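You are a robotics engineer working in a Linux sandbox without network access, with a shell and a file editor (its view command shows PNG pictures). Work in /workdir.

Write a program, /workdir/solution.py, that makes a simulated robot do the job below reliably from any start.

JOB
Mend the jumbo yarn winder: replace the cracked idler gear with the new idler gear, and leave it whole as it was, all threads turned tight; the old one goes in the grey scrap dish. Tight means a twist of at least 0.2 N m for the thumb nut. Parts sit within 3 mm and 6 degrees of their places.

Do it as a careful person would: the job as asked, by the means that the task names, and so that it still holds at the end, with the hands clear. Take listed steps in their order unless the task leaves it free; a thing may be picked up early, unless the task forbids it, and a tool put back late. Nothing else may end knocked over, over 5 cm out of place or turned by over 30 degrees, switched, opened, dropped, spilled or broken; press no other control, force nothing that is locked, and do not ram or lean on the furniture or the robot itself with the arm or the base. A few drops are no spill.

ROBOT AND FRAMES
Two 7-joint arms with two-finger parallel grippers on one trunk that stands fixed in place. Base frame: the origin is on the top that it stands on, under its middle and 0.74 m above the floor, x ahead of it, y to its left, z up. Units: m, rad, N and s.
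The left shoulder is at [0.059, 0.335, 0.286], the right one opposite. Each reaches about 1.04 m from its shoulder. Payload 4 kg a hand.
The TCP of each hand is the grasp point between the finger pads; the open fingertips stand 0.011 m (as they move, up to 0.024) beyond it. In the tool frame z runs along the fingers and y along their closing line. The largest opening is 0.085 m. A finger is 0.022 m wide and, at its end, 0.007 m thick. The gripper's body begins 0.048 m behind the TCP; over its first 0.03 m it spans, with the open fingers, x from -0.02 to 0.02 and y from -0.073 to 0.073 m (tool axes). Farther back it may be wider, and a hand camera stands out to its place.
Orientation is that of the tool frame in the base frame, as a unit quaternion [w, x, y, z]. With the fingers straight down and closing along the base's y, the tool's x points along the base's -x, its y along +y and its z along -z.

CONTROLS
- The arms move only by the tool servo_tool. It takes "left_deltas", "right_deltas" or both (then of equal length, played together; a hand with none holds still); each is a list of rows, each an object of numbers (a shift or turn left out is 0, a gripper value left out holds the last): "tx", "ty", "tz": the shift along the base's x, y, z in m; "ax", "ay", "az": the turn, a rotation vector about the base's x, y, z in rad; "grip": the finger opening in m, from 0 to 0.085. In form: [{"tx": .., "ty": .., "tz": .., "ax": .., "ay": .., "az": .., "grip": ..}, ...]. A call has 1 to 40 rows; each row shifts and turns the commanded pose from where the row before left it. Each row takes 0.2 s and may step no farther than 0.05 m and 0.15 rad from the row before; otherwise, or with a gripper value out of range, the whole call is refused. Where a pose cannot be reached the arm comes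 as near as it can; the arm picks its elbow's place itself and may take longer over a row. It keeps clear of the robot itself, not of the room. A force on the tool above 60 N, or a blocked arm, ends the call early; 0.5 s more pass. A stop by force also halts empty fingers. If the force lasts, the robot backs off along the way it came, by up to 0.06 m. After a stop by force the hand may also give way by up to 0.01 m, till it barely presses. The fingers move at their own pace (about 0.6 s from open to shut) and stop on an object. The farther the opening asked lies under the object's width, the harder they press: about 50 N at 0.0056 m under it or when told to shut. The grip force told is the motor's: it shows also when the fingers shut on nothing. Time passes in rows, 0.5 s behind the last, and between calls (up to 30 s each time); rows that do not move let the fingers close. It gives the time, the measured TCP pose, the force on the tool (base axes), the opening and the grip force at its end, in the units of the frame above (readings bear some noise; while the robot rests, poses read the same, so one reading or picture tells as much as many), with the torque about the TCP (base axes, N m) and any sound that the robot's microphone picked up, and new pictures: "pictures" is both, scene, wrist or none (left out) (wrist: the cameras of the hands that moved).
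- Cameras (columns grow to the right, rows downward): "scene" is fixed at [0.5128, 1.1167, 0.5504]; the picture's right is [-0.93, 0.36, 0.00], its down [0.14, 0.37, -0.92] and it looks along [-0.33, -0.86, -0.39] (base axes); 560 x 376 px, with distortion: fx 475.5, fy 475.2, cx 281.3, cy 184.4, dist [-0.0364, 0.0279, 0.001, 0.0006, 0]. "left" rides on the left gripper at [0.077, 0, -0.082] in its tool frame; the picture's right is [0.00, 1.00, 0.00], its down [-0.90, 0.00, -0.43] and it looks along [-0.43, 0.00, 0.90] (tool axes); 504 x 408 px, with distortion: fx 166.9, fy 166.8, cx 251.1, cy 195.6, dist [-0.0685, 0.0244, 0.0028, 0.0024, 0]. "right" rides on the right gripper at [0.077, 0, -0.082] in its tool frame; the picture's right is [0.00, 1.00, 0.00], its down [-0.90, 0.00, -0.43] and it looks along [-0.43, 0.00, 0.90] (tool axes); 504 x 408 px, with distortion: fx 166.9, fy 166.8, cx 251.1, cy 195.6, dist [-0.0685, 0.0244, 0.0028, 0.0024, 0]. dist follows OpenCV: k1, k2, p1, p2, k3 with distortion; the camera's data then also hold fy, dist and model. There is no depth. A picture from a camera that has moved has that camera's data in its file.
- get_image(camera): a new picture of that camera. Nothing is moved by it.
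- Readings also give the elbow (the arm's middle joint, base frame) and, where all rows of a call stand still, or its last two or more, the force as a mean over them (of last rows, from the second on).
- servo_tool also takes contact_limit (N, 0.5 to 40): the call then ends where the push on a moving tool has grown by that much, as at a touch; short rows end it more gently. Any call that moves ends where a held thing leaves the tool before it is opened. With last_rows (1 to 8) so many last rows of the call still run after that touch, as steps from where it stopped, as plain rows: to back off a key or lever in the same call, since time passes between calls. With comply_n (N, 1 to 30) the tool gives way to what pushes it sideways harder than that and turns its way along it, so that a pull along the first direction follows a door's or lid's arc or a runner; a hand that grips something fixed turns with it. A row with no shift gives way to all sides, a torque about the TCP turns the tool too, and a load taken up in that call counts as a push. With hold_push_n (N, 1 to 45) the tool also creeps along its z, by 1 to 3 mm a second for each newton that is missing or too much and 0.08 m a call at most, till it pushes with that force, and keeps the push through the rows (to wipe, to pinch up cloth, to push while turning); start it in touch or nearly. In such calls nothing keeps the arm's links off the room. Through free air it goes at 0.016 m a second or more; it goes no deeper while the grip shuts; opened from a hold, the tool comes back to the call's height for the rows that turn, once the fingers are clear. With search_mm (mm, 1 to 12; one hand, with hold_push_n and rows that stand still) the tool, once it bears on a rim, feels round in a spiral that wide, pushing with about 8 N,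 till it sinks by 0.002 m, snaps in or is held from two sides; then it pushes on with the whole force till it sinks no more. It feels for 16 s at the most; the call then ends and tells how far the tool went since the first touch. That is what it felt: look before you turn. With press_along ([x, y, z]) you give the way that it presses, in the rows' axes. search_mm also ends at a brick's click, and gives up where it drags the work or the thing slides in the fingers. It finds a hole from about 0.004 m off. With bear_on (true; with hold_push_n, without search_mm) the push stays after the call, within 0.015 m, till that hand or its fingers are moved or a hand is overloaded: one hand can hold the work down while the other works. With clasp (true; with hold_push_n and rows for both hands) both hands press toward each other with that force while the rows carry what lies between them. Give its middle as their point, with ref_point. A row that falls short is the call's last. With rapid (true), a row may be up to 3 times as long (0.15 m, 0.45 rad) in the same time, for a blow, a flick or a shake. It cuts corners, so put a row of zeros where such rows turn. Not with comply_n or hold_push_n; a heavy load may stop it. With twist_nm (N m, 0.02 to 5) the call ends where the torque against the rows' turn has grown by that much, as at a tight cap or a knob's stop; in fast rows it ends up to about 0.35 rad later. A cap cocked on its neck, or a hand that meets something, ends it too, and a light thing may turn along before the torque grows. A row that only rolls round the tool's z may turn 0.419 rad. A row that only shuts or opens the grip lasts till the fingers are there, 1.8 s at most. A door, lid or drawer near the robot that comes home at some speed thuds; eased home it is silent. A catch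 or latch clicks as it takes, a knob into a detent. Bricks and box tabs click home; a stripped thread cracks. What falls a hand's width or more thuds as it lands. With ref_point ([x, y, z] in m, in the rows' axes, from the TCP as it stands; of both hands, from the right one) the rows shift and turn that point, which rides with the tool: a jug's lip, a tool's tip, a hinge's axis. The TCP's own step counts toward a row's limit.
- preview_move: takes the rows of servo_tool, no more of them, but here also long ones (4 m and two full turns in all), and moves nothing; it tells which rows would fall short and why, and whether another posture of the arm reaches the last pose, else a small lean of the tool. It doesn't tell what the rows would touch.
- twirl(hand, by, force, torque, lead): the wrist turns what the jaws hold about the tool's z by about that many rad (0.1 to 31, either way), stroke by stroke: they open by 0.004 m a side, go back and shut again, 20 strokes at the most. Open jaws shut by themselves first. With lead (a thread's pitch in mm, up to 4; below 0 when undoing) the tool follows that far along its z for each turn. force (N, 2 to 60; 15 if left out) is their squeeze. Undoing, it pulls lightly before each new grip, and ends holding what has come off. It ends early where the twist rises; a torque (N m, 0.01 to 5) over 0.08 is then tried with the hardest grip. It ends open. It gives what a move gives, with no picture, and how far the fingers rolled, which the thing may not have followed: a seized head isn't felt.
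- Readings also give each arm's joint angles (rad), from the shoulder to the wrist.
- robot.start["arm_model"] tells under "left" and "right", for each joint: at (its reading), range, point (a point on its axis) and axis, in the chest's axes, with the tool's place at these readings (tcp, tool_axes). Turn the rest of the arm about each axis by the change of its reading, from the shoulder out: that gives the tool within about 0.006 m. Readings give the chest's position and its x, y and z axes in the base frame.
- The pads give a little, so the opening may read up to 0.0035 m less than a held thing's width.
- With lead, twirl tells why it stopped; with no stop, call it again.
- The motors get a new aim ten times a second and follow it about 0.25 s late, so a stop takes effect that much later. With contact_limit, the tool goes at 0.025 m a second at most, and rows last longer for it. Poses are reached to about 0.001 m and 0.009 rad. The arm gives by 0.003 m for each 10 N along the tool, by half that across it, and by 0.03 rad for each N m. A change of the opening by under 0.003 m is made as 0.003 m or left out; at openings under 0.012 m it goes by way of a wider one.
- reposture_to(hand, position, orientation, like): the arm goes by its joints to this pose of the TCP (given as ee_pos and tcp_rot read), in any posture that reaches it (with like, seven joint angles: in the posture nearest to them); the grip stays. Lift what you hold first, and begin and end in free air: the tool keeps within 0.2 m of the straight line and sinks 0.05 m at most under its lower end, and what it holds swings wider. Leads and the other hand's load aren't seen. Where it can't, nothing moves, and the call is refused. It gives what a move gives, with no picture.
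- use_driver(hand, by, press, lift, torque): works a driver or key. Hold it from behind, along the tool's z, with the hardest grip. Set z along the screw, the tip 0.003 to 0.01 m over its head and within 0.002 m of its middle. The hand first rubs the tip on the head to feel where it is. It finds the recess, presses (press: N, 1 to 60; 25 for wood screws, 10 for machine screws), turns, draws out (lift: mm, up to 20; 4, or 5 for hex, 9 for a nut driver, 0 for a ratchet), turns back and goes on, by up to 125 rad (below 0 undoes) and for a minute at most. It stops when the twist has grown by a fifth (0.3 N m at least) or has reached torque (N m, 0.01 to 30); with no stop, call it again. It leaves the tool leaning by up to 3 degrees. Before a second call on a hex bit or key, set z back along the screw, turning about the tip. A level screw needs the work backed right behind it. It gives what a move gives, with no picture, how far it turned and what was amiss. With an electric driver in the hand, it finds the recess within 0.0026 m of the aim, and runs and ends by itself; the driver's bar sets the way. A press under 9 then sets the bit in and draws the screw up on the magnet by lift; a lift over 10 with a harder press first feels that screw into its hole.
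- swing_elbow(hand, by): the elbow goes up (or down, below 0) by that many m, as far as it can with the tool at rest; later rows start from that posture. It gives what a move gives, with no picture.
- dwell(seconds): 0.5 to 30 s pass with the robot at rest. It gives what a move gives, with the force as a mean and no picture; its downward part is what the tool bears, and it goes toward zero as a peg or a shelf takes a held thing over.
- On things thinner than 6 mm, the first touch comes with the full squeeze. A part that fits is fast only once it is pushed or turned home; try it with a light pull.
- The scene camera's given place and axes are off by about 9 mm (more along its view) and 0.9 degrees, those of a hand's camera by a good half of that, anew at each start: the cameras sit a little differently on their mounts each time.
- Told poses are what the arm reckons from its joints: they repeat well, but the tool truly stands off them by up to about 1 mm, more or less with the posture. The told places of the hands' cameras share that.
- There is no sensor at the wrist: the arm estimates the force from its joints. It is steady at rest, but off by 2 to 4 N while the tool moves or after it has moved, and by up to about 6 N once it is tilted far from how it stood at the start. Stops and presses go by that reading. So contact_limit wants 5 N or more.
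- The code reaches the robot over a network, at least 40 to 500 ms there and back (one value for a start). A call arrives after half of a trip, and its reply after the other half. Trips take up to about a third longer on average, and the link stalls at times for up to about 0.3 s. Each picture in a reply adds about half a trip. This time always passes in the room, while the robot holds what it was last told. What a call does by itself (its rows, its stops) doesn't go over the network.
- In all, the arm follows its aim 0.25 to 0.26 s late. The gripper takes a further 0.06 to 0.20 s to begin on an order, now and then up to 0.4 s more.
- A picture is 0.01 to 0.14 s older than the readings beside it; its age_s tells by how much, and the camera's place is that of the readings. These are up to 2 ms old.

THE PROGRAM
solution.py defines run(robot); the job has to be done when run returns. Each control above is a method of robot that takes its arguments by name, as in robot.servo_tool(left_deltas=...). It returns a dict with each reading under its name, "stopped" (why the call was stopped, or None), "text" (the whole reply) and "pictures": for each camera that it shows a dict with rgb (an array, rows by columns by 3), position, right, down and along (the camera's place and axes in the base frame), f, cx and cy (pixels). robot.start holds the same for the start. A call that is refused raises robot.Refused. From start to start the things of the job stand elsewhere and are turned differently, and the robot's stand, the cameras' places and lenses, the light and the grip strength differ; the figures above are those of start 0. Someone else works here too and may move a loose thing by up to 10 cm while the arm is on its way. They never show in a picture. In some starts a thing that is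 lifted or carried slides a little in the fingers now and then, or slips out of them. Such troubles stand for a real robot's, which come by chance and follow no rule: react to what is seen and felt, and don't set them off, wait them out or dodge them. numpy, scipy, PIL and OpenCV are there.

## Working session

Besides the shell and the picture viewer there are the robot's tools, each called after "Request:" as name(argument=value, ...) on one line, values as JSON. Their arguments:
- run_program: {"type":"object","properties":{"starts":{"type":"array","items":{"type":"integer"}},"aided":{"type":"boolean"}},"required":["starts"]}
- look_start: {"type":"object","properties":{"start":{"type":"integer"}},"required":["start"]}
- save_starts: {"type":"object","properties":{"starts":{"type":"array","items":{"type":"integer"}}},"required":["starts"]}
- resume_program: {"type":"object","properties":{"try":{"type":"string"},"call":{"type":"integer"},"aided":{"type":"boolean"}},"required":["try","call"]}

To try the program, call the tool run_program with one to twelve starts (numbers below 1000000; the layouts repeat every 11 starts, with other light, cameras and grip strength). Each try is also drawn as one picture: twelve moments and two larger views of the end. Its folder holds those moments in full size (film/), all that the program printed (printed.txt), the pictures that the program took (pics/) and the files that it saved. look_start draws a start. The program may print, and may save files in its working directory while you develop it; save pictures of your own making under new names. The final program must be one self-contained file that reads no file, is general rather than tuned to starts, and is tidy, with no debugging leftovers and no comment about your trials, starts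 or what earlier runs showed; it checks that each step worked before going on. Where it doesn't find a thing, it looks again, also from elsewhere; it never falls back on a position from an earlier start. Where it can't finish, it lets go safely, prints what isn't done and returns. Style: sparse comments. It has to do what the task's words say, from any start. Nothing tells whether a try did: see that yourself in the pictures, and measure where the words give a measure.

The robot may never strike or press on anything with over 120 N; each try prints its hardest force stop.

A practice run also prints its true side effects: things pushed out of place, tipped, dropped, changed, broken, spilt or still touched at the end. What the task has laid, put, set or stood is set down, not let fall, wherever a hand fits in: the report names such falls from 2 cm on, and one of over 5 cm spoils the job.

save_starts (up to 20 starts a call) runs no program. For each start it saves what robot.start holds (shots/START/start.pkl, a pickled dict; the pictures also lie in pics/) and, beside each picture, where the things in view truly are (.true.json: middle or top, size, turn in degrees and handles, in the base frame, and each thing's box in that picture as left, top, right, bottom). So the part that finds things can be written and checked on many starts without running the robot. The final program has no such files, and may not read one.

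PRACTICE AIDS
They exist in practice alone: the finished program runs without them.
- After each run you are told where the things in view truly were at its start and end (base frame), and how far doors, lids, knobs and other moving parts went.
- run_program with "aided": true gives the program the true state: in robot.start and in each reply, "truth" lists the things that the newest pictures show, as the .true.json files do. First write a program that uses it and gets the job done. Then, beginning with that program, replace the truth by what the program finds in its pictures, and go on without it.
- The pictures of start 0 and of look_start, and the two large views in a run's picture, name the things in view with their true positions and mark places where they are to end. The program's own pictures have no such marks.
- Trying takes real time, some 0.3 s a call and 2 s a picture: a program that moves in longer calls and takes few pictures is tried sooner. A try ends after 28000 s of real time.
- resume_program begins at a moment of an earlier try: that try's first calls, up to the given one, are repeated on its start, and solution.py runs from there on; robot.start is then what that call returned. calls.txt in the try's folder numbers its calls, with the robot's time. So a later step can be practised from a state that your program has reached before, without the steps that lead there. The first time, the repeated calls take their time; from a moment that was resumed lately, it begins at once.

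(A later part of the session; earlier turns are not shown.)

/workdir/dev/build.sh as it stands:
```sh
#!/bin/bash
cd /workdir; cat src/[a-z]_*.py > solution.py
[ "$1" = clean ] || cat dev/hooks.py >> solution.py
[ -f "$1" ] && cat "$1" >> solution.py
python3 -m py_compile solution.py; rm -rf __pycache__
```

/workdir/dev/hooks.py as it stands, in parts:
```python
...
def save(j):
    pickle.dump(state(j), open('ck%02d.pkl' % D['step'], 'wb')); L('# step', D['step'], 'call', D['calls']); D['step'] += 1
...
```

Request:
run_program(starts=[1000,1001,1002,1003,1004,1005,1006,1007,1008,1009,1010,1011])

```text
start 1000: the program ran to its end; ended at 959 s after 454 calls; force stops 0; side effects: none; picture: runs/046_start1000/film.png
truly, at the start (base frame, m): crank wheel middle [0.47, 0.1, 0.054], turned 90.0 degrees; spindle gear middle [0.47, 0.233, 0.05], turned 108.0 degrees; idler gear middle [0.363, -0.069, 0.014], turned -135.0 degrees; gear bridge middle [0.47, 0.211, 0.055], turned 90.0 degrees; winding head middle [0.47, 0.234, 0.125], turned 108.0 degrees; axle cap middle [0.47, 0.1, 0.051], turned 90.0 degrees; thumb nut middle [0.52, 0.187, 0.068], turned 90.0 degrees; thumb nut middle [0.42, 0.187, 0.068], turned 90.0 degrees; cracked idler gear middle [0.468, 0.187, 0.035], turned 90.0 degrees; grey scrap dish top [0.47, -0.19, 0.003], turned 90.0 degrees; winder leaflet middle [0.177, -0.051, 0.133], turned 85.0 degrees; grey scrap dish middle [0.47, -0.19, 0.011], turned 90.0 degrees
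truly, at the end (base frame, m): crank wheel middle [0.47, 0.1, 0.054], turned 90.0 degrees; idler gear middle [0.47, 0.186, 0.035], turned -159.0 degrees; gear bridge middle [0.471, 0.211, 0.055], turned 90.0 degrees; winding head middle [0.47, 0.234, 0.125], turned 107.0 degrees; axle cap middle [0.47, 0.1, 0.051], turned 90.0 degrees; thumb nut middle [0.52, 0.187, 0.068], turned -140.0 degrees; thumb nut middle [0.42, 0.187, 0.068], turned -143.0 degrees; cracked idler gear middle [0.469, -0.19, 0.018], turned 71.0 degrees; grey scrap dish top [0.47, -0.19, 0.003], turned 90.0 degrees; grey scrap dish middle [0.47, -0.19, 0.011], turned 90.0 degrees; winder leaflet middle [0.177, -0.051, 0.133], turned 85.0 degrees; folded orange t-shirt middle [0.454, -0.493, 0.052], turned 90.0 degrees; folded orange t-shirt middle [0.452, -0.5, 0.031], turned 91.0 degrees; folded orange t-shirt middle [0.464, -0.494, 0.01], turned 89.0 degrees

start 1001: the program ran to its end; ended at 1177 s after 549 calls; force stops 1, the hardest at 67 N; side effects: none; picture: runs/046_start1001/film.png
truly, at the start (base frame, m): crank wheel middle [0.22, 0.45, 0.054], turned 90.0 degrees; spindle gear middle [0.22, 0.583, 0.05], turned 108.0 degrees; idler gear middle [0.165, 0.298, 0.014], turned -140.0 degrees; gear bridge middle [0.22, 0.561, 0.055], turned 90.0 degrees; winding head middle [0.22, 0.584, 0.125], turned 108.0 degrees; axle cap middle [0.22, 0.45, 0.051], turned 90.0 degrees; thumb nut middle [0.27, 0.537, 0.068], turned 90.0 degrees; thumb nut middle [0.17, 0.537, 0.068], turned 90.0 degrees; cracked idler gear middle [0.218, 0.537, 0.035], turned 90.0 degrees; grey scrap dish top [0.22, 0.16, 0.003], turned 90.0 degrees
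truly, at the end (base frame, m): crank wheel middle [0.22, 0.45, 0.054], turned 92.0 degrees; spindle gear middle [0.22, 0.583, 0.05], turned 120.0 degrees; idler gear middle [0.22, 0.537, 0.035], turned 55.0 degrees; gear bridge middle [0.22, 0.561, 0.055], turned 90.0 degrees; winding head middle [0.219, 0.584, 0.125], turned 119.0 degrees; axle cap middle [0.22, 0.45, 0.051], turned 90.0 degrees; thumb nut middle [0.27, 0.537, 0.068], turned -144.0 degrees; cracked idler gear middle [0.219, 0.168, 0.018], turned 77.0 degrees; grey scrap dish top [0.22, 0.16, 0.003], turned 90.0 degrees; grey scrap dish middle [0.22, 0.16, 0.011], turned 90.0 degrees; folded orange t-shirt middle [0.204, -0.143, 0.052], turned 90.0 degrees; folded orange t-shirt middle [0.202, -0.15, 0.031], turned 91.0 degrees; folded orange t-shirt middle [0.214, -0.144, 0.01], turned 89.0 degrees; winder leaflet middle [-0.19, 0.371, 0.133], turned 86.0 degrees

start 1002: the program ran to its end; ended at 986 s after 492 calls; force stops 0; side effects: none; picture: runs/046_start1002/film.png
truly, at the start (base frame, m): crank wheel middle [0.198, -0.368, 0.054], turned -45.0 degrees; spindle gear middle [0.292, -0.462, 0.05], turned -27.0 degrees; idler gear middle [0.43, -0.353, 0.014], turned 147.0 degrees; gear bridge middle [0.276, -0.446, 0.055], turned -45.0 degrees; winding head middle [0.293, -0.462, 0.125], turned -27.0 degrees; axle cap middle [0.198, -0.368, 0.051], turned -45.0 degrees; thumb nut middle [0.224, -0.464, 0.068], turned -45.0 degrees; thumb nut middle [0.295, -0.394, 0.068], turned -45.0 degrees; cracked idler gear middle [0.261, -0.428, 0.035], turned -45.0 degrees; grey scrap dish top [0.11, -0.169, 0.003], turned 128.0 degrees; winder leaflet middle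 [0.379, 0.018, 0.133], turned -38.0 degrees
truly, at the end (base frame, m): crank wheel middle [0.198, -0.368, 0.054], turned -45.0 degrees; spindle gear middle [0.292, -0.462, 0.05], turned -27.0 degrees; idler gear middle [0.259, -0.428, 0.035], turned 93.0 degrees; gear bridge middle [0.277, -0.446, 0.055], turned -45.0 degrees; winding head middle [0.293, -0.462, 0.125], turned -27.0 degrees; axle cap middle [0.198, -0.368, 0.051], turned -45.0 degrees; thumb nut middle [0.224, -0.464, 0.068], turned 45.0 degrees; thumb nut middle [0.295, -0.394, 0.068], turned 43.0 degrees; cracked idler gear middle [0.109, -0.166, 0.018], turned 54.0 degrees; grey scrap dish top [0.11, -0.169, 0.003], turned 128.0 degrees; grey scrap dish middle [0.11, -0.169, 0.011], turned 128.0 degrees; winder leaflet middle [0.379, 0.018, 0.133], turned -38.0 degrees; folded orange t-shirt middle [-0.21, 0.063, 0.052], turned -45.0 degrees; folded orange t-shirt middle [-0.213, 0.069, 0.031], turned -44.0 degrees; folded orange t-shirt middle [-0.218, 0.056, 0.01], turned -46.0 degrees

start 1003: the program ran to its end; ended at 855 s after 419 calls; force stops 0; side effects: none; picture: runs/046_start1003/film.png
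truly, at the start (base frame, m): crank wheel middle [0.22, 0.45, 0.054], turned 90.0 degrees; spindle gear middle [0.22, 0.583, 0.05], turned 108.0 degrees; idler gear middle [0.332, 0.287, 0.014], turned -119.0 degrees; gear bridge middle [0.22, 0.561, 0.055], turned 90.0 degrees; winding head middle [0.22, 0.584, 0.125], turned 108.0 degrees; axle cap middle [0.22, 0.45, 0.051], turned 90.0 degrees; thumb nut middle [0.27, 0.537, 0.068], turned 90.0 degrees; thumb nut middle [0.17, 0.537, 0.068], turned 90.0 degrees; cracked idler gear middle [0.218, 0.537, 0.035], turned 90.0 degrees; grey scrap dish top [0.202, 0.264, 0.003], turned 173.0 degrees
truly, at the end (base frame, m): crank wheel middle [0.22, 0.45, 0.054], turned 90.0 degrees; idler gear middle [0.219, 0.537, 0.035], turned 173.0 degrees; gear bridge middle [0.22, 0.561, 0.055], turned 90.0 degrees; winding head middle [0.22, 0.584, 0.125], turned 108.0 degrees; axle cap middle [0.22, 0.45, 0.051], turned 90.0 degrees; thumb nut middle [0.27, 0.537, 0.068], turned -144.0 degrees; thumb nut middle [0.17, 0.537, 0.068], turned -130.0 degrees; cracked idler gear middle [0.202, 0.263, 0.018], turned 100.0 degrees; grey scrap dish top [0.202, 0.264, 0.003], turned 173.0 degrees; grey scrap dish middle [0.202, 0.264, 0.011], turned 173.0 degrees; winder leaflet middle [-0.139, 0.387, 0.133], turned 95.0 degrees; folded orange t-shirt middle [0.204, -0.143, 0.052], turned 90.0 degrees

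start 1004: the program ran to its end; ended at 1432 s after 619 calls; force stops 0; side effects: none; picture: runs/046_start1004/film.png
truly, at the start (base frame, m): crank wheel middle [0.47, 0.1, 0.054], turned 90.0 degrees; spindle gear middle [0.47, 0.233, 0.05], turned 108.0 degrees; idler gear middle [0.353, -0.029, 0.014], turned 66.0 degrees; gear bridge middle [0.47, 0.211, 0.055], turned 90.0 degrees; winding head middle [0.47, 0.234, 0.125], turned 108.0 degrees; axle cap middle [0.47, 0.1, 0.051], turned 90.0 degrees; thumb nut middle [0.52, 0.187, 0.068], turned 90.0 degrees; thumb nut middle [0.42, 0.187, 0.068], turned 90.0 degrees; cracked idler gear middle [0.468, 0.187, 0.035], turned 90.0 degrees; grey scrap dish top [0.47, -0.19, 0.003], turned 90.0 degrees; winder leaflet middle [0.159, -0.019, 0.133], turned 90.0 degrees
truly, at the end (base frame, m): crank wheel middle [0.47, 0.1, 0.054], turned 90.0 degrees; spindle gear middle [0.47, 0.233, 0.05], turned 108.0 degrees; idler gear middle [0.47, 0.186, 0.035], turned 34.0 degrees; gear bridge middle [0.47, 0.211, 0.055], turned 90.0 degrees; winding head middle [0.47, 0.234, 0.125], turned 108.0 degrees; axle cap middle [0.47, 0.1, 0.051], turned 90.0 degrees; thumb nut middle [0.52, 0.187, 0.068], turned -160.0 degrees; thumb nut middle [0.42, 0.187, 0.068], turned 78.0 degrees; cracked idler gear middle [0.47, -0.19, 0.018], turned 67.0 degrees; grey scrap dish top [0.47, -0.19, 0.003], turned 90.0 degrees; grey scrap dish middle [0.47, -0.19, 0.011], turned 90.0 degrees; winder leaflet middle [0.159, -0.019, 0.133], turned 90.0 degrees; folded orange t-shirt middle [0.454, -0.493, 0.052], turned 90.0 degrees; folded orange t-shirt middle [0.452, -0.5, 0.031], turned 91.0 degrees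; folded orange t-shirt middle [0.464, -0.494, 0.01], turned 89.0 degrees

start 1005: the program ran to its end; ended at 928 s after 440 calls; force stops 0; side effects: none; picture: runs/046_start1005/film.png
truly, at the start (base frame, m): crank wheel middle [0.22, 0.45, 0.054], turned 90.0 degrees; idler gear middle [0.352, 0.373, 0.014], turned 50.0 degrees; gear bridge middle [0.22, 0.561, 0.055], turned 90.0 degrees; winding head middle [0.22, 0.584, 0.125], turned 108.0 degrees; axle cap middle [0.22, 0.45, 0.051], turned 90.0 degrees; thumb nut middle [0.27, 0.537, 0.068], turned 90.0 degrees; thumb nut middle [0.17, 0.537, 0.068], turned 90.0 degrees; cracked idler gear middle [0.218, 0.537, 0.035], turned 90.0 degrees; grey scrap dish top [0.274, 0.214, 0.003], turned -145.0 degrees; grey scrap dish middle [0.274, 0.214, 0.011], turned -145.0 degrees; folded orange t-shirt middle [0.204, -0.143, 0.052], turned 90.0 degrees
truly, at the end (base frame, m): crank wheel middle [0.22, 0.45, 0.054], turned 90.0 degrees; idler gear middle [0.22, 0.536, 0.035], turned -48.0 degrees; gear bridge middle [0.22, 0.561, 0.055], turned 90.0 degrees; winding head middle [0.22, 0.584, 0.125], turned 107.0 degrees; axle cap middle [0.22, 0.45, 0.051], turned 90.0 degrees; thumb nut middle [0.27, 0.537, 0.068], turned -145.0 degrees; thumb nut middle [0.17, 0.537, 0.068], turned -179.0 degrees; cracked idler gear middle [0.273, 0.214, 0.018], turned 95.0 degrees; grey scrap dish top [0.274, 0.214, 0.003], turned -145.0 degrees; grey scrap dish middle [0.274, 0.214, 0.011], turned -145.0 degrees; folded orange t-shirt middle [0.204, -0.143, 0.052], turned 90.0 degrees; folded orange t-shirt middle [0.202, -0.15, 0.031], turned 91.0 degrees; folded orange t-shirt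 middle [0.214, -0.144, 0.01], turned 89.0 degrees; winder leaflet middle [-0.151, 0.438, 0.133], turned 99.0 degrees

start 1006: the program ran to its end; ended at 890 s after 413 calls; force stops 0; side effects: none; picture: runs/046_start1006/film.png
truly, at the start (base frame, m): crank wheel middle [0.47, 0.1, 0.054], turned 90.0 degrees; spindle gear middle [0.47, 0.233, 0.05], turned 108.0 degrees; idler gear middle [0.422, -0.06, 0.014], turned 81.0 degrees; gear bridge middle [0.47, 0.211, 0.055], turned 90.0 degrees; winding head middle [0.47, 0.234, 0.125], turned 108.0 degrees; axle cap middle [0.47, 0.1, 0.051], turned 90.0 degrees; thumb nut middle [0.52, 0.187, 0.068], turned 90.0 degrees; thumb nut middle [0.42, 0.187, 0.068], turned 90.0 degrees; cracked idler gear middle [0.468, 0.187, 0.035], turned 90.0 degrees; grey scrap dish top [0.47, -0.19, 0.003], turned 90.0 degrees; winder leaflet middle [0.199, -0.017, 0.133], turned 102.0 degrees; grey scrap dish middle [0.47, -0.19, 0.011], turned 90.0 degrees
truly, at the end (base frame, m): crank wheel middle [0.47, 0.1, 0.054], turned 90.0 degrees; idler gear middle [0.471, 0.187, 0.035], turned 35.0 degrees; gear bridge middle [0.47, 0.211, 0.055], turned 90.0 degrees; winding head middle [0.47, 0.234, 0.125], turned 108.0 degrees; axle cap middle [0.47, 0.1, 0.051], turned 90.0 degrees; thumb nut middle [0.52, 0.187, 0.068], turned 169.0 degrees; thumb nut middle [0.42, 0.187, 0.068], turned -128.0 degrees; cracked idler gear middle [0.469, -0.188, 0.018], turned 71.0 degrees; grey scrap dish top [0.47, -0.19, 0.003], turned 90.0 degrees; grey scrap dish middle [0.47, -0.19, 0.011], turned 90.0 degrees; winder leaflet middle [0.199, -0.017, 0.133], turned 102.0 degrees; folded orange t-shirt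 middle [0.454, -0.493, 0.052], turned 90.0 degrees; folded orange t-shirt middle [0.452, -0.5, 0.031], turned 91.0 degrees; folded orange t-shirt middle [0.464, -0.494, 0.01], turned 89.0 degrees

start 1007: the program ran to its end; ended at 883 s after 422 calls; force stops 0; side effects: none; picture: runs/046_start1007/film.png
truly, at the start (base frame, m): crank wheel middle [0.22, 0.45, 0.054], turned 90.0 degrees; spindle gear middle [0.22, 0.583, 0.05], turned 108.0 degrees; idler gear middle [0.307, 0.287, 0.014], turned 43.0 degrees; gear bridge middle [0.22, 0.561, 0.055], turned 90.0 degrees; winding head middle [0.22, 0.584, 0.125], turned 108.0 degrees; axle cap middle [0.22, 0.45, 0.051], turned 90.0 degrees; thumb nut middle [0.27, 0.537, 0.068], turned 90.0 degrees; thumb nut middle [0.17, 0.537, 0.068], turned 90.0 degrees; cracked idler gear middle [0.218, 0.537, 0.035], turned 90.0 degrees; grey scrap dish top [0.172, 0.227, 0.003], turned -93.0 degrees; folded orange t-shirt middle [0.204, -0.143, 0.052], turned 90.0 degrees; folded orange t-shirt middle [0.202, -0.15, 0.031], turned 91.0 degrees; folded orange t-shirt middle [0.214, -0.144, 0.01], turned 89.0 degrees
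truly, at the end (base frame, m): crank wheel middle [0.22, 0.45, 0.054], turned 90.0 degrees; spindle gear middle [0.22, 0.583, 0.05], turned 106.0 degrees; idler gear middle [0.22, 0.537, 0.035], turned -48.0 degrees; gear bridge middle [0.22, 0.561, 0.055], turned 90.0 degrees; winding head middle [0.22, 0.584, 0.125], turned 106.0 degrees; axle cap middle [0.22, 0.45, 0.051], turned 90.0 degrees; thumb nut middle [0.27, 0.537, 0.068], turned 165.0 degrees; thumb nut middle [0.17, 0.537, 0.068], turned -133.0 degrees; cracked idler gear middle [0.173, 0.226, 0.018], turned 82.0 degrees; grey scrap dish top [0.172, 0.227, 0.003], turned -93.0 degrees; grey scrap dish middle [0.172, 0.227, 0.011], turned -93.0 degrees; winder leaflet middle [-0.159, 0.457, 0.133], turned 81.0 degrees; folded orange t-shirt middle [0.204, -0.143, 0.052], turned 90.0 degrees; folded orange t-shirt middle [0.202, -0.15, 0.031], turned 91.0 degrees; folded orange t-shirt middle [0.214, -0.144, 0.01], turned 89.0 degrees

start 1008: the program ran to its end; ended at 971 s after 432 calls; force stops 0; side effects: none; picture: runs/046_start1008/film.png
truly, at the start (base frame, m): crank wheel middle [0.47, 0.1, 0.054], turned 90.0 degrees; spindle gear middle [0.47, 0.233, 0.05], turned 108.0 degrees; idler gear middle [0.493, -0.068, 0.014], turned 147.0 degrees; gear bridge middle [0.47, 0.211, 0.055], turned 90.0 degrees; winding head middle [0.47, 0.234, 0.125], turned 108.0 degrees; axle cap middle [0.47, 0.1, 0.051], turned 90.0 degrees; thumb nut middle [0.52, 0.187, 0.068], turned 90.0 degrees; thumb nut middle [0.42, 0.187, 0.068], turned 90.0 degrees; cracked idler gear middle [0.468, 0.187, 0.035], turned 90.0 degrees; grey scrap dish top [0.47, -0.19, 0.003],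 turned 90.0 degrees; winder leaflet middle [0.187, 0.025, 0.133], turned 98.0 degrees; grey scrap dish middle [0.47, -0.19, 0.011], turned 90.0 degrees
truly, at the end (base frame, m): crank wheel middle [0.47, 0.1, 0.054], turned 90.0 degrees; idler gear middle [0.47, 0.187, 0.035], turned 90.0 degrees; gear bridge middle [0.47, 0.211, 0.055], turned 90.0 degrees; winding head middle [0.47, 0.234, 0.125], turned 107.0 degrees; axle cap middle [0.47, 0.1, 0.051], turned 90.0 degrees; thumb nut middle [0.52, 0.187, 0.068], turned -141.0 degrees; thumb nut middle [0.42, 0.187, 0.068], turned -147.0 degrees; cracked idler gear middle [0.469, -0.189, 0.018], turned 71.0 degrees; grey scrap dish top [0.47, -0.19, 0.003], turned 90.0 degrees; grey scrap dish middle [0.47, -0.19, 0.011], turned 90.0 degrees; winder leaflet middle [0.187, 0.025, 0.133], turned 98.0 degrees; folded orange t-shirt middle [0.454, -0.493, 0.052], turned 90.0 degrees; folded orange t-shirt middle [0.452, -0.5, 0.031], turned 91.0 degrees; folded orange t-shirt middle [0.464, -0.494, 0.01], turned 89.0 degrees

start 1009: the program ran to its end; ended at 912 s after 458 calls; force stops 0; side effects: none; picture: runs/046_start1009/film.png
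truly, at the start (base frame, m): crank wheel middle [0.22, 0.45, 0.054], turned 90.0 degrees; spindle gear middle [0.22, 0.583, 0.05], turned 108.0 degrees; idler gear middle [0.166, 0.276, 0.014], turned -75.0 degrees; gear bridge middle [0.22, 0.561, 0.055], turned 90.0 degrees; winding head middle [0.22, 0.584, 0.125], turned 108.0 degrees; axle cap middle [0.22, 0.45, 0.051], turned 90.0 degrees; thumb nut middle [0.27, 0.537, 0.068], turned 90.0 degrees; thumb nut middle [0.17, 0.537, 0.068], turned 90.0 degrees; cracked idler gear middle [0.218, 0.537, 0.035], turned 90.0 degrees; grey scrap dish top [0.22, 0.16, 0.003], turned 90.0 degrees
truly, at the end (base frame, m): crank wheel middle [0.22, 0.45, 0.054], turned 90.0 degrees; spindle gear middle [0.22, 0.583, 0.05], turned 106.0 degrees; idler gear middle [0.22, 0.537, 0.035], turned -159.0 degrees; gear bridge middle [0.22, 0.561, 0.055], turned 90.0 degrees; winding head middle [0.22, 0.584, 0.125], turned 106.0 degrees; axle cap middle [0.22, 0.45, 0.051], turned 90.0 degrees; thumb nut middle [0.27, 0.537, 0.068], turned 156.0 degrees; thumb nut middle [0.17, 0.537, 0.068], turned 26.0 degrees; cracked idler gear middle [0.22, 0.161, 0.018], turned 76.0 degrees; grey scrap dish top [0.22, 0.16, 0.003], turned 90.0 degrees; grey scrap dish middle [0.22, 0.16, 0.011], turned 90.0 degrees; folded orange t-shirt middle [0.204, -0.143, 0.052], turned 90.0 degrees; folded orange t-shirt middle [0.202, -0.15, 0.031], turned 91.0 degrees; folded orange t-shirt middle [0.214, -0.144, 0.01], turned 89.0 degrees

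start 1010: the program ran to its end; ended at 1003 s after 493 calls; force stops 0; side effects: none; picture: runs/046_start1010/film.png
truly, at the start (base frame, m): crank wheel middle [0.22, 0.45, 0.054], turned 90.0 degrees; spindle gear middle [0.22, 0.583, 0.05], turned 108.0 degrees; idler gear middle [0.291, 0.29, 0.014], turned -136.0 degrees; gear bridge middle [0.22, 0.561, 0.055], turned 90.0 degrees; winding head middle [0.22, 0.584, 0.125], turned 108.0 degrees; axle cap middle [0.22, 0.45, 0.051], turned 90.0 degrees; thumb nut middle [0.27, 0.537, 0.068], turned 90.0 degrees; thumb nut middle [0.17, 0.537, 0.068], turned 90.0 degrees; cracked idler gear middle [0.218, 0.537, 0.035], turned 90.0 degrees; grey scrap dish top [0.22, 0.16, 0.003], turned 90.0 degrees; folded orange t-shirt middle [0.204, -0.143, 0.052], turned 90.0 degrees; grey scrap dish middle [0.22, 0.16, 0.011], turned 90.0 degrees
truly, at the end (base frame, m): crank wheel middle [0.22, 0.45, 0.054], turned 90.0 degrees; spindle gear middle [0.22, 0.583, 0.05], turned 107.0 degrees; idler gear middle [0.22, 0.537, 0.035], turned 146.0 degrees; gear bridge middle [0.22, 0.561, 0.055], turned 90.0 degrees; winding head middle [0.22, 0.584, 0.125], turned 107.0 degrees; axle cap middle [0.22, 0.45, 0.051], turned 90.0 degrees; thumb nut middle [0.27, 0.537, 0.068], turned 174.0 degrees; cracked idler gear middle [0.219, 0.167, 0.018], turned 76.0 degrees; grey scrap dish top [0.22, 0.16, 0.003], turned 90.0 degrees; grey scrap dish middle [0.22, 0.16, 0.011], turned 90.0 degrees; folded orange t-shirt middle [0.204, -0.143, 0.052], turned 90.0 degrees; folded orange t-shirt middle [0.202, -0.15, 0.031], turned 91.0 degrees; folded orange t-shirt middle [0.214, -0.144, 0.01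], turned 89.0 degrees; winder leaflet middle [-0.155, 0.395, 0.133], turned 97.0 degrees

start 1011: the program ran to its end; ended at 1038 s after 460 calls; force stops 0; side effects: none; picture: runs/046_start1011/film.png
truly, at the start (base frame, m): crank wheel middle [0.47, 0.1, 0.054], turned 90.0 degrees; spindle gear middle [0.47, 0.233, 0.05], turned 108.0 degrees; idler gear middle [0.363, -0.069, 0.014], turned -135.0 degrees; gear bridge middle [0.47, 0.211, 0.055], turned 90.0 degrees; winding head middle [0.47, 0.234, 0.125], turned 108.0 degrees; axle cap middle [0.47, 0.1, 0.051], turned 90.0 degrees; thumb nut middle [0.52, 0.187, 0.068], turned 90.0 degrees; thumb nut middle [0.42, 0.187, 0.068], turned 90.0 degrees; cracked idler gear middle [0.468, 0.187, 0.035], turned 90.0 degrees; grey scrap dish top [0.47, -0.19, 0.003], turned 90.0 degrees; winder leaflet middle [0.177, -0.051, 0.133], turned 85.0 degrees; grey scrap dish middle [0.47, -0.19, 0.011], turned 90.0 degrees
truly, at the end (base frame, m): crank wheel middle [0.47, 0.1, 0.054], turned 90.0 degrees; idler gear middle [0.47, 0.187, 0.035], turned -159.0 degrees; gear bridge middle [0.47, 0.211, 0.055], turned 90.0 degrees; winding head middle [0.47, 0.234, 0.125], turned 107.0 degrees; axle cap middle [0.47, 0.1, 0.051], turned 90.0 degrees; thumb nut middle [0.52, 0.187, 0.068], turned -140.0 degrees; thumb nut middle [0.42, 0.187, 0.068], turned -67.0 degrees; cracked idler gear middle [0.469, -0.189, 0.018], turned 56.0 degrees; grey scrap dish top [0.47, -0.19, 0.003], turned 90.0 degrees; grey scrap dish middle [0.47, -0.19, 0.011], turned 90.0 degrees; winder leaflet middle [0.177, -0.051, 0.133], turned 85.0 degrees; folded orange t-shirt middle [0.454, -0.493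, 0.052], turned 90.0 degrees; folded orange t-shirt middle [0.452, -0.5, 0.031], turned 91.0 degrees; folded orange t-shirt middle [0.464, -0.494, 0.01], turned 89.0 degrees
```

```bash
cd /workdir; wc -c runs/046*/printed.txt | tail -13; ls runs/046_start1001 runs/046_start1001/pics | head -20; head -c 1200 runs/046_start1001/calls.txt; echo; grep -ciE "thud" runs/046*/calls.txt; grep -nE "above|60 N|left the" runs/046*/calls.txt | cut -c1-250
```

```text
0 runs/046_start1000/printed.txt
0 runs/046_start1001/printed.txt
0 runs/046_start1002/printed.txt
0 runs/046_start1003/printed.txt
0 runs/046_start1004/printed.txt
0 runs/046_start1005/printed.txt
0 runs/046_start1006/printed.txt
0 runs/046_start1007/printed.txt
0 runs/046_start1008/printed.txt
0 runs/046_start1009/printed.txt
0 runs/046_start1010/printed.txt
0 runs/046_start1011/printed.txt
0 total
runs/046_start1001:
calls.txt
film
film.png
pics
printed.txt
solution.py

runs/046_start1001/pics:
000_left.json
000_left.png
000_right.json
000_right.png
000_scene.json
000_scene.png
004_left.json
004_left.png
008_left.json
008_left.png
012_left.json
1 10.2 s servo_tool
2 12.8 s servo_tool
3 12.9 s get_image
4 16.6 s servo_tool
5 18.2 s servo_tool
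6 18.4 s get_image
7 22.0 s servo_tool
8 22.8 s servo_tool
9 22.9 s get_image
10 26.6 s servo_tool
11 28.2 s servo_tool
12 28.4 s get_image
13 40.2 s servo_tool
14 41.6 s servo_tool
15 41.8 s get_image
16 45.4 s servo_tool
17 46.8 s servo_tool
18 46.9 s get_image
19 53.1 s servo_tool
20 56.6 s servo_tool
21 57.8 s servo_tool
22 57.9 s get_image
23 58.8 s servo_tool
24 61.5 s servo_tool
25 62.7 s servo_tool
26 62.8 s get_image
27 65.0 s servo_tool
28 68.0 s servo_tool
29 69.9 s servo_tool
30 73.6 s servo_tool
31 75.7 s servo_tool
32 79.9 s servo_tool
33 82.3 s servo_tool
34 82.4 s get_image
35 86.9 s servo_tool
36 87.7 s servo_tool
37 87.8 s get_image
38 89.0 s servo_tool
39 90.5 s servo_tool
40 91.8 s servo_tool
41 93.1 s servo_tool
42 95.3 s servo_tool
43 97.5 s servo_tool
44 100.0 s servo_tool
45 100.1 s get_image
46 103.7 s servo_tool
47 105.3 s servo_tool
48 105.4 s get_image
49 109.0 s servo_tool
50 109.9 s servo_tool
51 110.0 s get_image
52 113.6 s servo_tool
53 115.2 s servo_tool
54 115.3 s get_image
55 141.9 s servo_tool
56 142.1 s get_image
57 145.7 s servo_tool
58 146.9 s se
runs/046_start1000/calls.txt:0
runs/046_start1001/calls.txt:0
runs/046_start1002/calls.txt:0
runs/046_start1003/calls.txt:0
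runs/046_start1004/calls.txt:0
runs/046_start1005/calls.txt:0
runs/046_start1006/calls.txt:0
runs/046_start1007/calls.txt:0
runs/046_start1008/calls.txt:0
runs/046_start1009/calls.txt:0
runs/046_start1010/calls.txt:0
runs/046_start1011/calls.txt:0
```

View /workdir/runs/046_start1001/film.png

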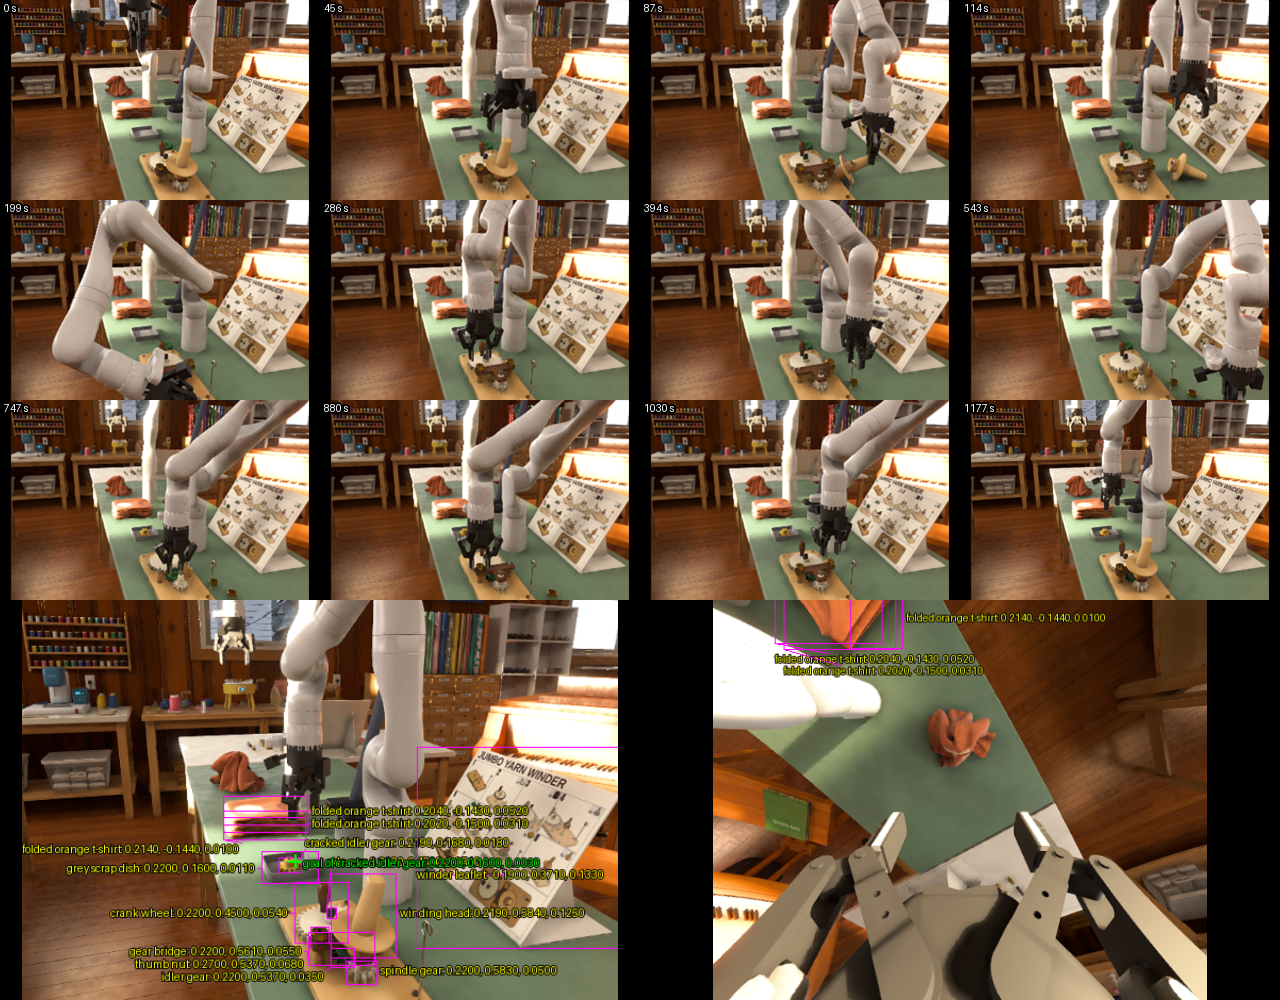

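```bash
cd /workdir && dev/build.sh && ls runs/046_start1001/pics/*.png | head -16 | tr '\n' ' '; dev/py - <<'E'
from PIL import Image
import glob
fs=sorted(glob.glob('/workdir/runs/046_start1001/pics/*_left.png'))[7:13]
im=Image.new('RGB',(504*3,408*2))
for k,f in enumerate(fs): im.paste(Image.open(f),(504*(k%3),408*(k//3)))
im.save('/tmp/a.png')
E
```

```text
runs/046_start1001/pics/000_left.png runs/046_start1001/pics/000_right.png runs/046_start1001/pics/000_scene.png runs/046_start1001/pics/004_left.png runs/046_start1001/pics/008_left.png runs/046_start1001/pics/012_left.png runs/046_start1001/pics/016_left.png runs/046_start1001/pics/020_left.png runs/046_start1001/pics/024_left.png runs/046_start1001/pics/029_left.png runs/046_start1001/pics/034_left.png runs/046_start1001/pics/045_left.png runs/046_start1001/pics/049_left.png runs/046_start1001/pics/059_left.png runs/046_start1001/pics/063_left.png runs/046_start1001/pics/066_left.png 
```

View /tmp/a.png

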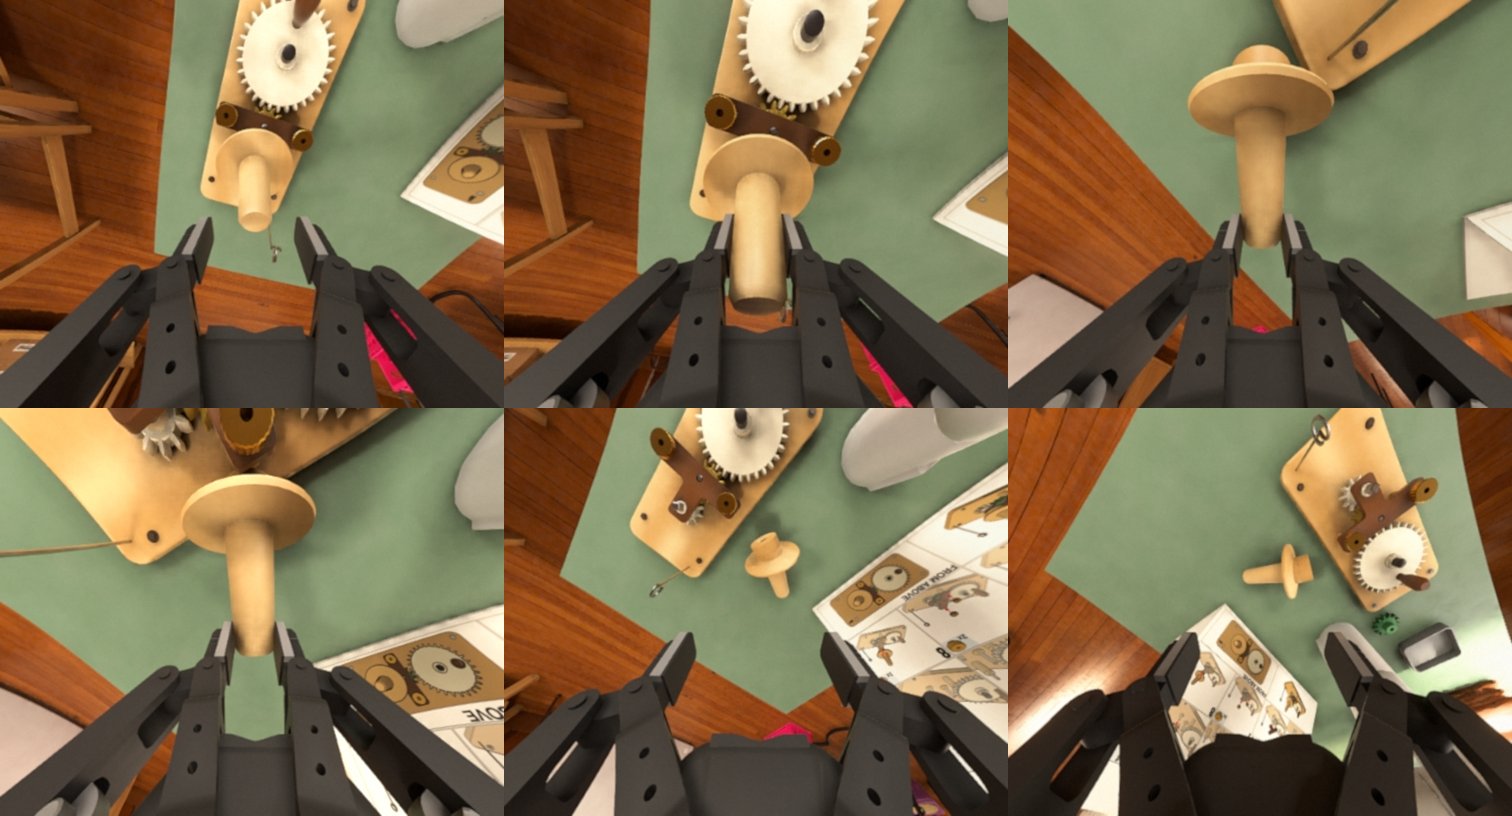

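Request:
run_program(starts=[1001,1004], aided=true)

```text
start 1001: the program ran to its end; ended at 894 s after 436 calls; force stops 0; side effects: none; picture: runs/047_start1001/film.png
truly, at the start (base frame, m): crank wheel middle [0.22, 0.45, 0.054], turned 90.0 degrees; spindle gear middle [0.22, 0.583, 0.05], turned 108.0 degrees; idler gear middle [0.165, 0.298, 0.014], turned -140.0 degrees; gear bridge middle [0.22, 0.561, 0.055], turned 90.0 degrees; winding head middle [0.22, 0.584, 0.125], turned 108.0 degrees; axle cap middle [0.22, 0.45, 0.051], turned 90.0 degrees; thumb nut middle [0.27, 0.537, 0.068], turned 90.0 degrees; thumb nut middle [0.17, 0.537, 0.068], turned 90.0 degrees; cracked idler gear middle [0.218, 0.537, 0.035], turned 90.0 degrees; grey scrap dish top [0.22, 0.16, 0.003], turned 90.0 degrees
truly, at the end (base frame, m): crank wheel middle [0.22, 0.45, 0.054], turned 90.0 degrees; spindle gear middle [0.22, 0.583, 0.05], turned 107.0 degrees; idler gear middle [0.219, 0.537, 0.035], turned 145.0 degrees; gear bridge middle [0.22, 0.561, 0.055], turned 90.0 degrees; winding head middle [0.22, 0.584, 0.125], turned 107.0 degrees; axle cap middle [0.22, 0.45, 0.051], turned 90.0 degrees; thumb nut middle [0.27, 0.537, 0.068], turned -167.0 degrees; cracked idler gear middle [0.22, 0.167, 0.018], turned 77.0 degrees; grey scrap dish top [0.22, 0.16, 0.003], turned 90.0 degrees; grey scrap dish middle [0.22, 0.16, 0.011], turned 90.0 degrees; folded orange t-shirt middle [0.204, -0.143, 0.052], turned 90.0 degrees; folded orange t-shirt middle [0.202, -0.15, 0.031], turned 91.0 degrees; folded orange t-shirt middle [0.214, -0.144, 0.01], turned 89.0 degrees; winder leaflet middle [-0.19, 0.371, 0.133], turned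 86.0 degrees
t 893.2 looks 63

start 1004: the program ran to its end; ended at 947 s after 433 calls; force stops 0; side effects: none; picture: runs/047_start1004/film.png
truly, at the start (base frame, m): crank wheel middle [0.47, 0.1, 0.054], turned 90.0 degrees; spindle gear middle [0.47, 0.233, 0.05], turned 108.0 degrees; idler gear middle [0.353, -0.029, 0.014], turned 66.0 degrees; gear bridge middle [0.47, 0.211, 0.055], turned 90.0 degrees; winding head middle [0.47, 0.234, 0.125], turned 108.0 degrees; axle cap middle [0.47, 0.1, 0.051], turned 90.0 degrees; thumb nut middle [0.52, 0.187, 0.068], turned 90.0 degrees; thumb nut middle [0.42, 0.187, 0.068], turned 90.0 degrees; cracked idler gear middle [0.468, 0.187, 0.035], turned 90.0 degrees; grey scrap dish top [0.47, -0.19, 0.003], turned 90.0 degrees; winder leaflet middle [0.159, -0.019, 0.133], turned 90.0 degrees
truly, at the end (base frame, m): crank wheel middle [0.47, 0.1, 0.054], turned 90.0 degrees; spindle gear middle [0.47, 0.233, 0.05], turned 108.0 degrees; idler gear middle [0.471, 0.187, 0.035], turned 35.0 degrees; gear bridge middle [0.47, 0.21, 0.055], turned 90.0 degrees; winding head middle [0.47, 0.233, 0.125], turned 107.0 degrees; axle cap middle [0.47, 0.1, 0.051], turned 90.0 degrees; thumb nut middle [0.52, 0.187, 0.068], turned -161.0 degrees; thumb nut middle [0.42, 0.187, 0.068], turned -142.0 degrees; cracked idler gear middle [0.469, -0.189, 0.018], turned 71.0 degrees; grey scrap dish top [0.47, -0.19, 0.003], turned 90.0 degrees; grey scrap dish middle [0.47, -0.19, 0.011], turned 90.0 degrees; winder leaflet middle [0.159, -0.019, 0.133], turned 90.0 degrees; folded orange t-shirt middle [0.454, -0.493, 0.052], turned 90.0 degrees; folded orange t-shirt middle [0.452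, -0.5, 0.031], turned 91.0 degrees; folded orange t-shirt middle [0.464, -0.494, 0.01], turned 89.0 degrees
t 945.0 looks 58
```

```bash
cd /workdir && cat > dev/peek.py <<'E'
from PIL import Image
def run(robot):
    s=robot.start
    print({k:s[k] for k in s if k.startswith('left') and 'joint' not in k}, s.get('stopped'), [l for l in s.get('text','').splitlines() if 'heard' in l])
    for c in ('left','scene'):
        r=robot.get_image(camera=c); Image.fromarray(r['pictures'][c]['rgb']).save('peek_%s.png'%c)
        print([(t['name'],t.get('middle')) for t in r.get('truth',[]) if 'head' in t['name']])
E
cp dev/peek.py solution.py
```

```text
(no output)
```

Request:
resume_program(try="046_start1001", call=28, aided=true)

```text
start 1001: the program ran to its end; ended at 69 s after 2 calls; force stops 0; side effects: jw head is still touched; picture: runs/048_start1001/film.png
truly, at the start (base frame, m): crank wheel middle [0.22, 0.45, 0.054], turned 90.0 degrees; spindle gear middle [0.22, 0.583, 0.05], turned 108.0 degrees; idler gear middle [0.165, 0.298, 0.014], turned -140.0 degrees; gear bridge middle [0.22, 0.561, 0.055], turned 90.0 degrees; winding head middle [0.22, 0.584, 0.125], turned 108.0 degrees; axle cap middle [0.22, 0.45, 0.051], turned 90.0 degrees; thumb nut middle [0.27, 0.537, 0.068], turned 90.0 degrees; thumb nut middle [0.17, 0.537, 0.068], turned 90.0 degrees; cracked idler gear middle [0.218, 0.537, 0.035], turned 90.0 degrees; grey scrap dish top [0.22, 0.16, 0.003], turned 90.0 degrees
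truly, at the end (base frame, m): crank wheel middle [0.22, 0.45, 0.054], turned 91.0 degrees; spindle gear middle [0.219, 0.583, 0.051], turned 119.0 degrees; idler gear middle [0.165, 0.298, 0.014], turned -140.0 degrees; gear bridge middle [0.22, 0.561, 0.055], turned 90.0 degrees; winding head middle [0.206, 0.585, 0.132], turned 119.0 degrees; axle cap middle [0.22, 0.45, 0.051], turned 90.0 degrees; thumb nut middle [0.27, 0.537, 0.068], turned 90.0 degrees; thumb nut middle [0.17, 0.537, 0.068], turned 90.0 degrees; cracked idler gear middle [0.219, 0.537, 0.035], turned 85.0 degrees; grey scrap dish top [0.22, 0.16, 0.003], turned 90.0 degrees; winder leaflet middle [-0.19, 0.371, 0.133], turned 86.0 degrees
{'left_ee_pos': [0.1881, 0.6014, 0.179], 'left_tcp_rot': [-0.05, 0.845, -0.529, 0.062], 'left_ft_force': [4.7, 1.1, 1.0], 'left_wrist_torque': [0.02, -0.43, 0.16], 'left_gripper_width': 0.03, 'left_grip_force': 42.1, 'left_elbow': [0.0789, 0.378, 0.7031]} stopped in row 9 (left hand): the arm was blocked; the commanded pose is now the measured one []
[('winding head', None)]
[('winding head', None)]
```

Request:
resume_program(try="046_start1001", call=29, aided=true)

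```text
start 1001: the program ran to its end; ended at 70 s after 2 calls; force stops 0; side effects: jw head is still touched; picture: runs/049_start1001/film.png
truly, at the start (base frame, m): crank wheel middle [0.22, 0.45, 0.054], turned 90.0 degrees; spindle gear middle [0.22, 0.583, 0.05], turned 108.0 degrees; idler gear middle [0.165, 0.298, 0.014], turned -140.0 degrees; gear bridge middle [0.22, 0.561, 0.055], turned 90.0 degrees; winding head middle [0.22, 0.584, 0.125], turned 108.0 degrees; axle cap middle [0.22, 0.45, 0.051], turned 90.0 degrees; thumb nut middle [0.27, 0.537, 0.068], turned 90.0 degrees; thumb nut middle [0.17, 0.537, 0.068], turned 90.0 degrees; cracked idler gear middle [0.218, 0.537, 0.035], turned 90.0 degrees; grey scrap dish top [0.22, 0.16, 0.003], turned 90.0 degrees
truly, at the end (base frame, m): crank wheel middle [0.22, 0.45, 0.054], turned 91.0 degrees; spindle gear middle [0.219, 0.583, 0.05], turned 122.0 degrees; idler gear middle [0.165, 0.298, 0.014], turned -140.0 degrees; gear bridge middle [0.22, 0.561, 0.055], turned 90.0 degrees; winding head middle [0.205, 0.585, 0.132], turned 121.0 degrees; axle cap middle [0.22, 0.45, 0.051], turned 90.0 degrees; thumb nut middle [0.27, 0.537, 0.068], turned 90.0 degrees; thumb nut middle [0.17, 0.537, 0.068], turned 90.0 degrees; cracked idler gear middle [0.219, 0.537, 0.035], turned 83.0 degrees; grey scrap dish top [0.22, 0.16, 0.003], turned 90.0 degrees; winder leaflet middle [-0.19, 0.371, 0.133], turned 86.0 degrees
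{'left_ee_pos': [0.1858, 0.6014, 0.1799], 'left_tcp_rot': [-0.056, 0.846, -0.526, 0.07], 'left_ft_force': [2.4, -0.9, 1.0], 'left_wrist_torque': [-0.14, -0.33, 0.08], 'left_gripper_width': 0.0296, 'left_grip_force': 42.1, 'left_elbow': [0.0769, 0.376, 0.7041]} stopped in row 4 (left hand): the force on the tool changed by as much as was asked; the commanded pose now lies on the row's line, as far along as the tool got []
[('winding head', None)]
[('winding head', None)]
```

Request:
resume_program(try="046_start1001", call=30, aided=true)

```text
start 1001: the program ran to its end; ended at 74 s after 2 calls; force stops 1, the hardest at 67 N; side effects: jw head is still touched; picture: runs/050_start1001/film.png
truly, at the start (base frame, m): crank wheel middle [0.22, 0.45, 0.054], turned 90.0 degrees; spindle gear middle [0.22, 0.583, 0.05], turned 108.0 degrees; idler gear middle [0.165, 0.298, 0.014], turned -140.0 degrees; gear bridge middle [0.22, 0.561, 0.055], turned 90.0 degrees; winding head middle [0.22, 0.584, 0.125], turned 108.0 degrees; axle cap middle [0.22, 0.45, 0.051], turned 90.0 degrees; thumb nut middle [0.27, 0.537, 0.068], turned 90.0 degrees; thumb nut middle [0.17, 0.537, 0.068], turned 90.0 degrees; cracked idler gear middle [0.218, 0.537, 0.035], turned 90.0 degrees; grey scrap dish top [0.22, 0.16, 0.003], turned 90.0 degrees
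truly, at the end (base frame, m): crank wheel middle [0.22, 0.45, 0.054], turned 91.0 degrees; spindle gear middle [0.22, 0.584, 0.05], turned 121.0 degrees; idler gear middle [0.165, 0.298, 0.014], turned -140.0 degrees; gear bridge middle [0.22, 0.561, 0.055], turned 90.0 degrees; winding head middle [0.226, 0.597, 0.133], turned 123.0 degrees; axle cap middle [0.22, 0.45, 0.051], turned 90.0 degrees; thumb nut middle [0.27, 0.537, 0.068], turned 90.0 degrees; thumb nut middle [0.17, 0.537, 0.068], turned 90.0 degrees; cracked idler gear middle [0.219, 0.537, 0.035], turned 82.0 degrees; grey scrap dish top [0.22, 0.16, 0.003], turned 90.0 degrees
{'left_ee_pos': [0.219, 0.6241, 0.1782], 'left_tcp_rot': [0.053, 0.842, -0.535, 0.03], 'left_ft_force': [-7.7, -3.2, 1.0], 'left_wrist_torque': [-0.53, 0.49, -0.24], 'left_gripper_width': 0.0304, 'left_grip_force': 42.1, 'left_elbow': [0.1299, 0.438, 0.6871]} stopped in row 8 (left hand): the force on the tool passed its limit at 67 N (the readings are from after the stop); the commanded pose is now the measured one []
[('winding head', None)]
[('winding head', None)]
```

Request:
resume_program(try="046_start1001", call=31, aided=true)

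```text
start 1001: the program ran to its end; ended at 76 s after 2 calls; force stops 1, the hardest at 67 N; side effects: jw head is still touched; picture: runs/051_start1001/film.png
truly, at the start (base frame, m): crank wheel middle [0.22, 0.45, 0.054], turned 90.0 degrees; spindle gear middle [0.22, 0.583, 0.05], turned 108.0 degrees; idler gear middle [0.165, 0.298, 0.014], turned -140.0 degrees; gear bridge middle [0.22, 0.561, 0.055], turned 90.0 degrees; winding head middle [0.22, 0.584, 0.125], turned 108.0 degrees; axle cap middle [0.22, 0.45, 0.051], turned 90.0 degrees; thumb nut middle [0.27, 0.537, 0.068], turned 90.0 degrees; thumb nut middle [0.17, 0.537, 0.068], turned 90.0 degrees; cracked idler gear middle [0.218, 0.537, 0.035], turned 90.0 degrees; grey scrap dish top [0.22, 0.16, 0.003], turned 90.0 degrees
truly, at the end (base frame, m): crank wheel middle [0.22, 0.45, 0.054], turned 91.0 degrees; spindle gear middle [0.22, 0.584, 0.05], turned 121.0 degrees; idler gear middle [0.165, 0.298, 0.014], turned -140.0 degrees; gear bridge middle [0.22, 0.561, 0.055], turned 90.0 degrees; winding head middle [0.227, 0.598, 0.133], turned 123.0 degrees; axle cap middle [0.22, 0.45, 0.051], turned 90.0 degrees; thumb nut middle [0.27, 0.537, 0.068], turned 90.0 degrees; thumb nut middle [0.17, 0.537, 0.068], turned 90.0 degrees; cracked idler gear middle [0.219, 0.537, 0.035], turned 82.0 degrees; grey scrap dish top [0.22, 0.16, 0.003], turned 90.0 degrees
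{'left_ee_pos': [0.2213, 0.625, 0.179], 'left_tcp_rot': [0.069, 0.84, -0.538, 0.018], 'left_ft_force': [-4.4, -0.1, 3.9], 'left_wrist_torque': [-0.16, 0.09, -0.13], 'left_gripper_width': 0.0296, 'left_grip_force': 42.1, 'left_elbow': [0.1379, 0.443, 0.6841]} stopped in row 4 (left hand): the force on the tool changed by as much as was asked; the commanded pose now lies on the row's line, as far along as the tool got []
[('winding head', None)]
[('winding head', None)]
```

Request:
resume_program(try="046_start1001", call=27, aided=true)

```text
start 1001: the program ran to its end; ended at 66 s after 2 calls; force stops 0; side effects: jw head is still touched; picture: runs/052_start1001/film.png
truly, at the start (base frame, m): crank wheel middle [0.22, 0.45, 0.054], turned 90.0 degrees; spindle gear middle [0.22, 0.583, 0.05], turned 108.0 degrees; idler gear middle [0.165, 0.298, 0.014], turned -140.0 degrees; gear bridge middle [0.22, 0.561, 0.055], turned 90.0 degrees; winding head middle [0.22, 0.584, 0.125], turned 108.0 degrees; axle cap middle [0.22, 0.45, 0.051], turned 90.0 degrees; thumb nut middle [0.27, 0.537, 0.068], turned 90.0 degrees; thumb nut middle [0.17, 0.537, 0.068], turned 90.0 degrees; cracked idler gear middle [0.218, 0.537, 0.035], turned 90.0 degrees; grey scrap dish top [0.22, 0.16, 0.003], turned 90.0 degrees
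truly, at the end (base frame, m): crank wheel middle [0.22, 0.45, 0.054], turned 90.0 degrees; spindle gear middle [0.22, 0.583, 0.05], turned 108.0 degrees; idler gear middle [0.165, 0.298, 0.014], turned -140.0 degrees; gear bridge middle [0.22, 0.561, 0.055], turned 90.0 degrees; winding head middle [0.22, 0.583, 0.125], turned 108.0 degrees; axle cap middle [0.22, 0.45, 0.051], turned 90.0 degrees; thumb nut middle [0.27, 0.537, 0.068], turned 90.0 degrees; thumb nut middle [0.17, 0.537, 0.068], turned 90.0 degrees; cracked idler gear middle [0.218, 0.537, 0.035], turned 90.0 degrees; grey scrap dish top [0.22, 0.16, 0.003], turned 90.0 degrees
{'left_ee_pos': [0.2147, 0.5982, 0.1717], 'left_tcp_rot': [0.0, 0.816, -0.578, 0.001], 'left_ft_force': [-1.2, 0.2, 0.0], 'left_wrist_torque': [-0.2, -0.16, -0.11], 'left_gripper_width': 0.0304, 'left_grip_force': 42.1, 'left_elbow': [0.1059, 0.398, 0.6981]} None []
[('winding head', None)]
[('winding head', None)]
```

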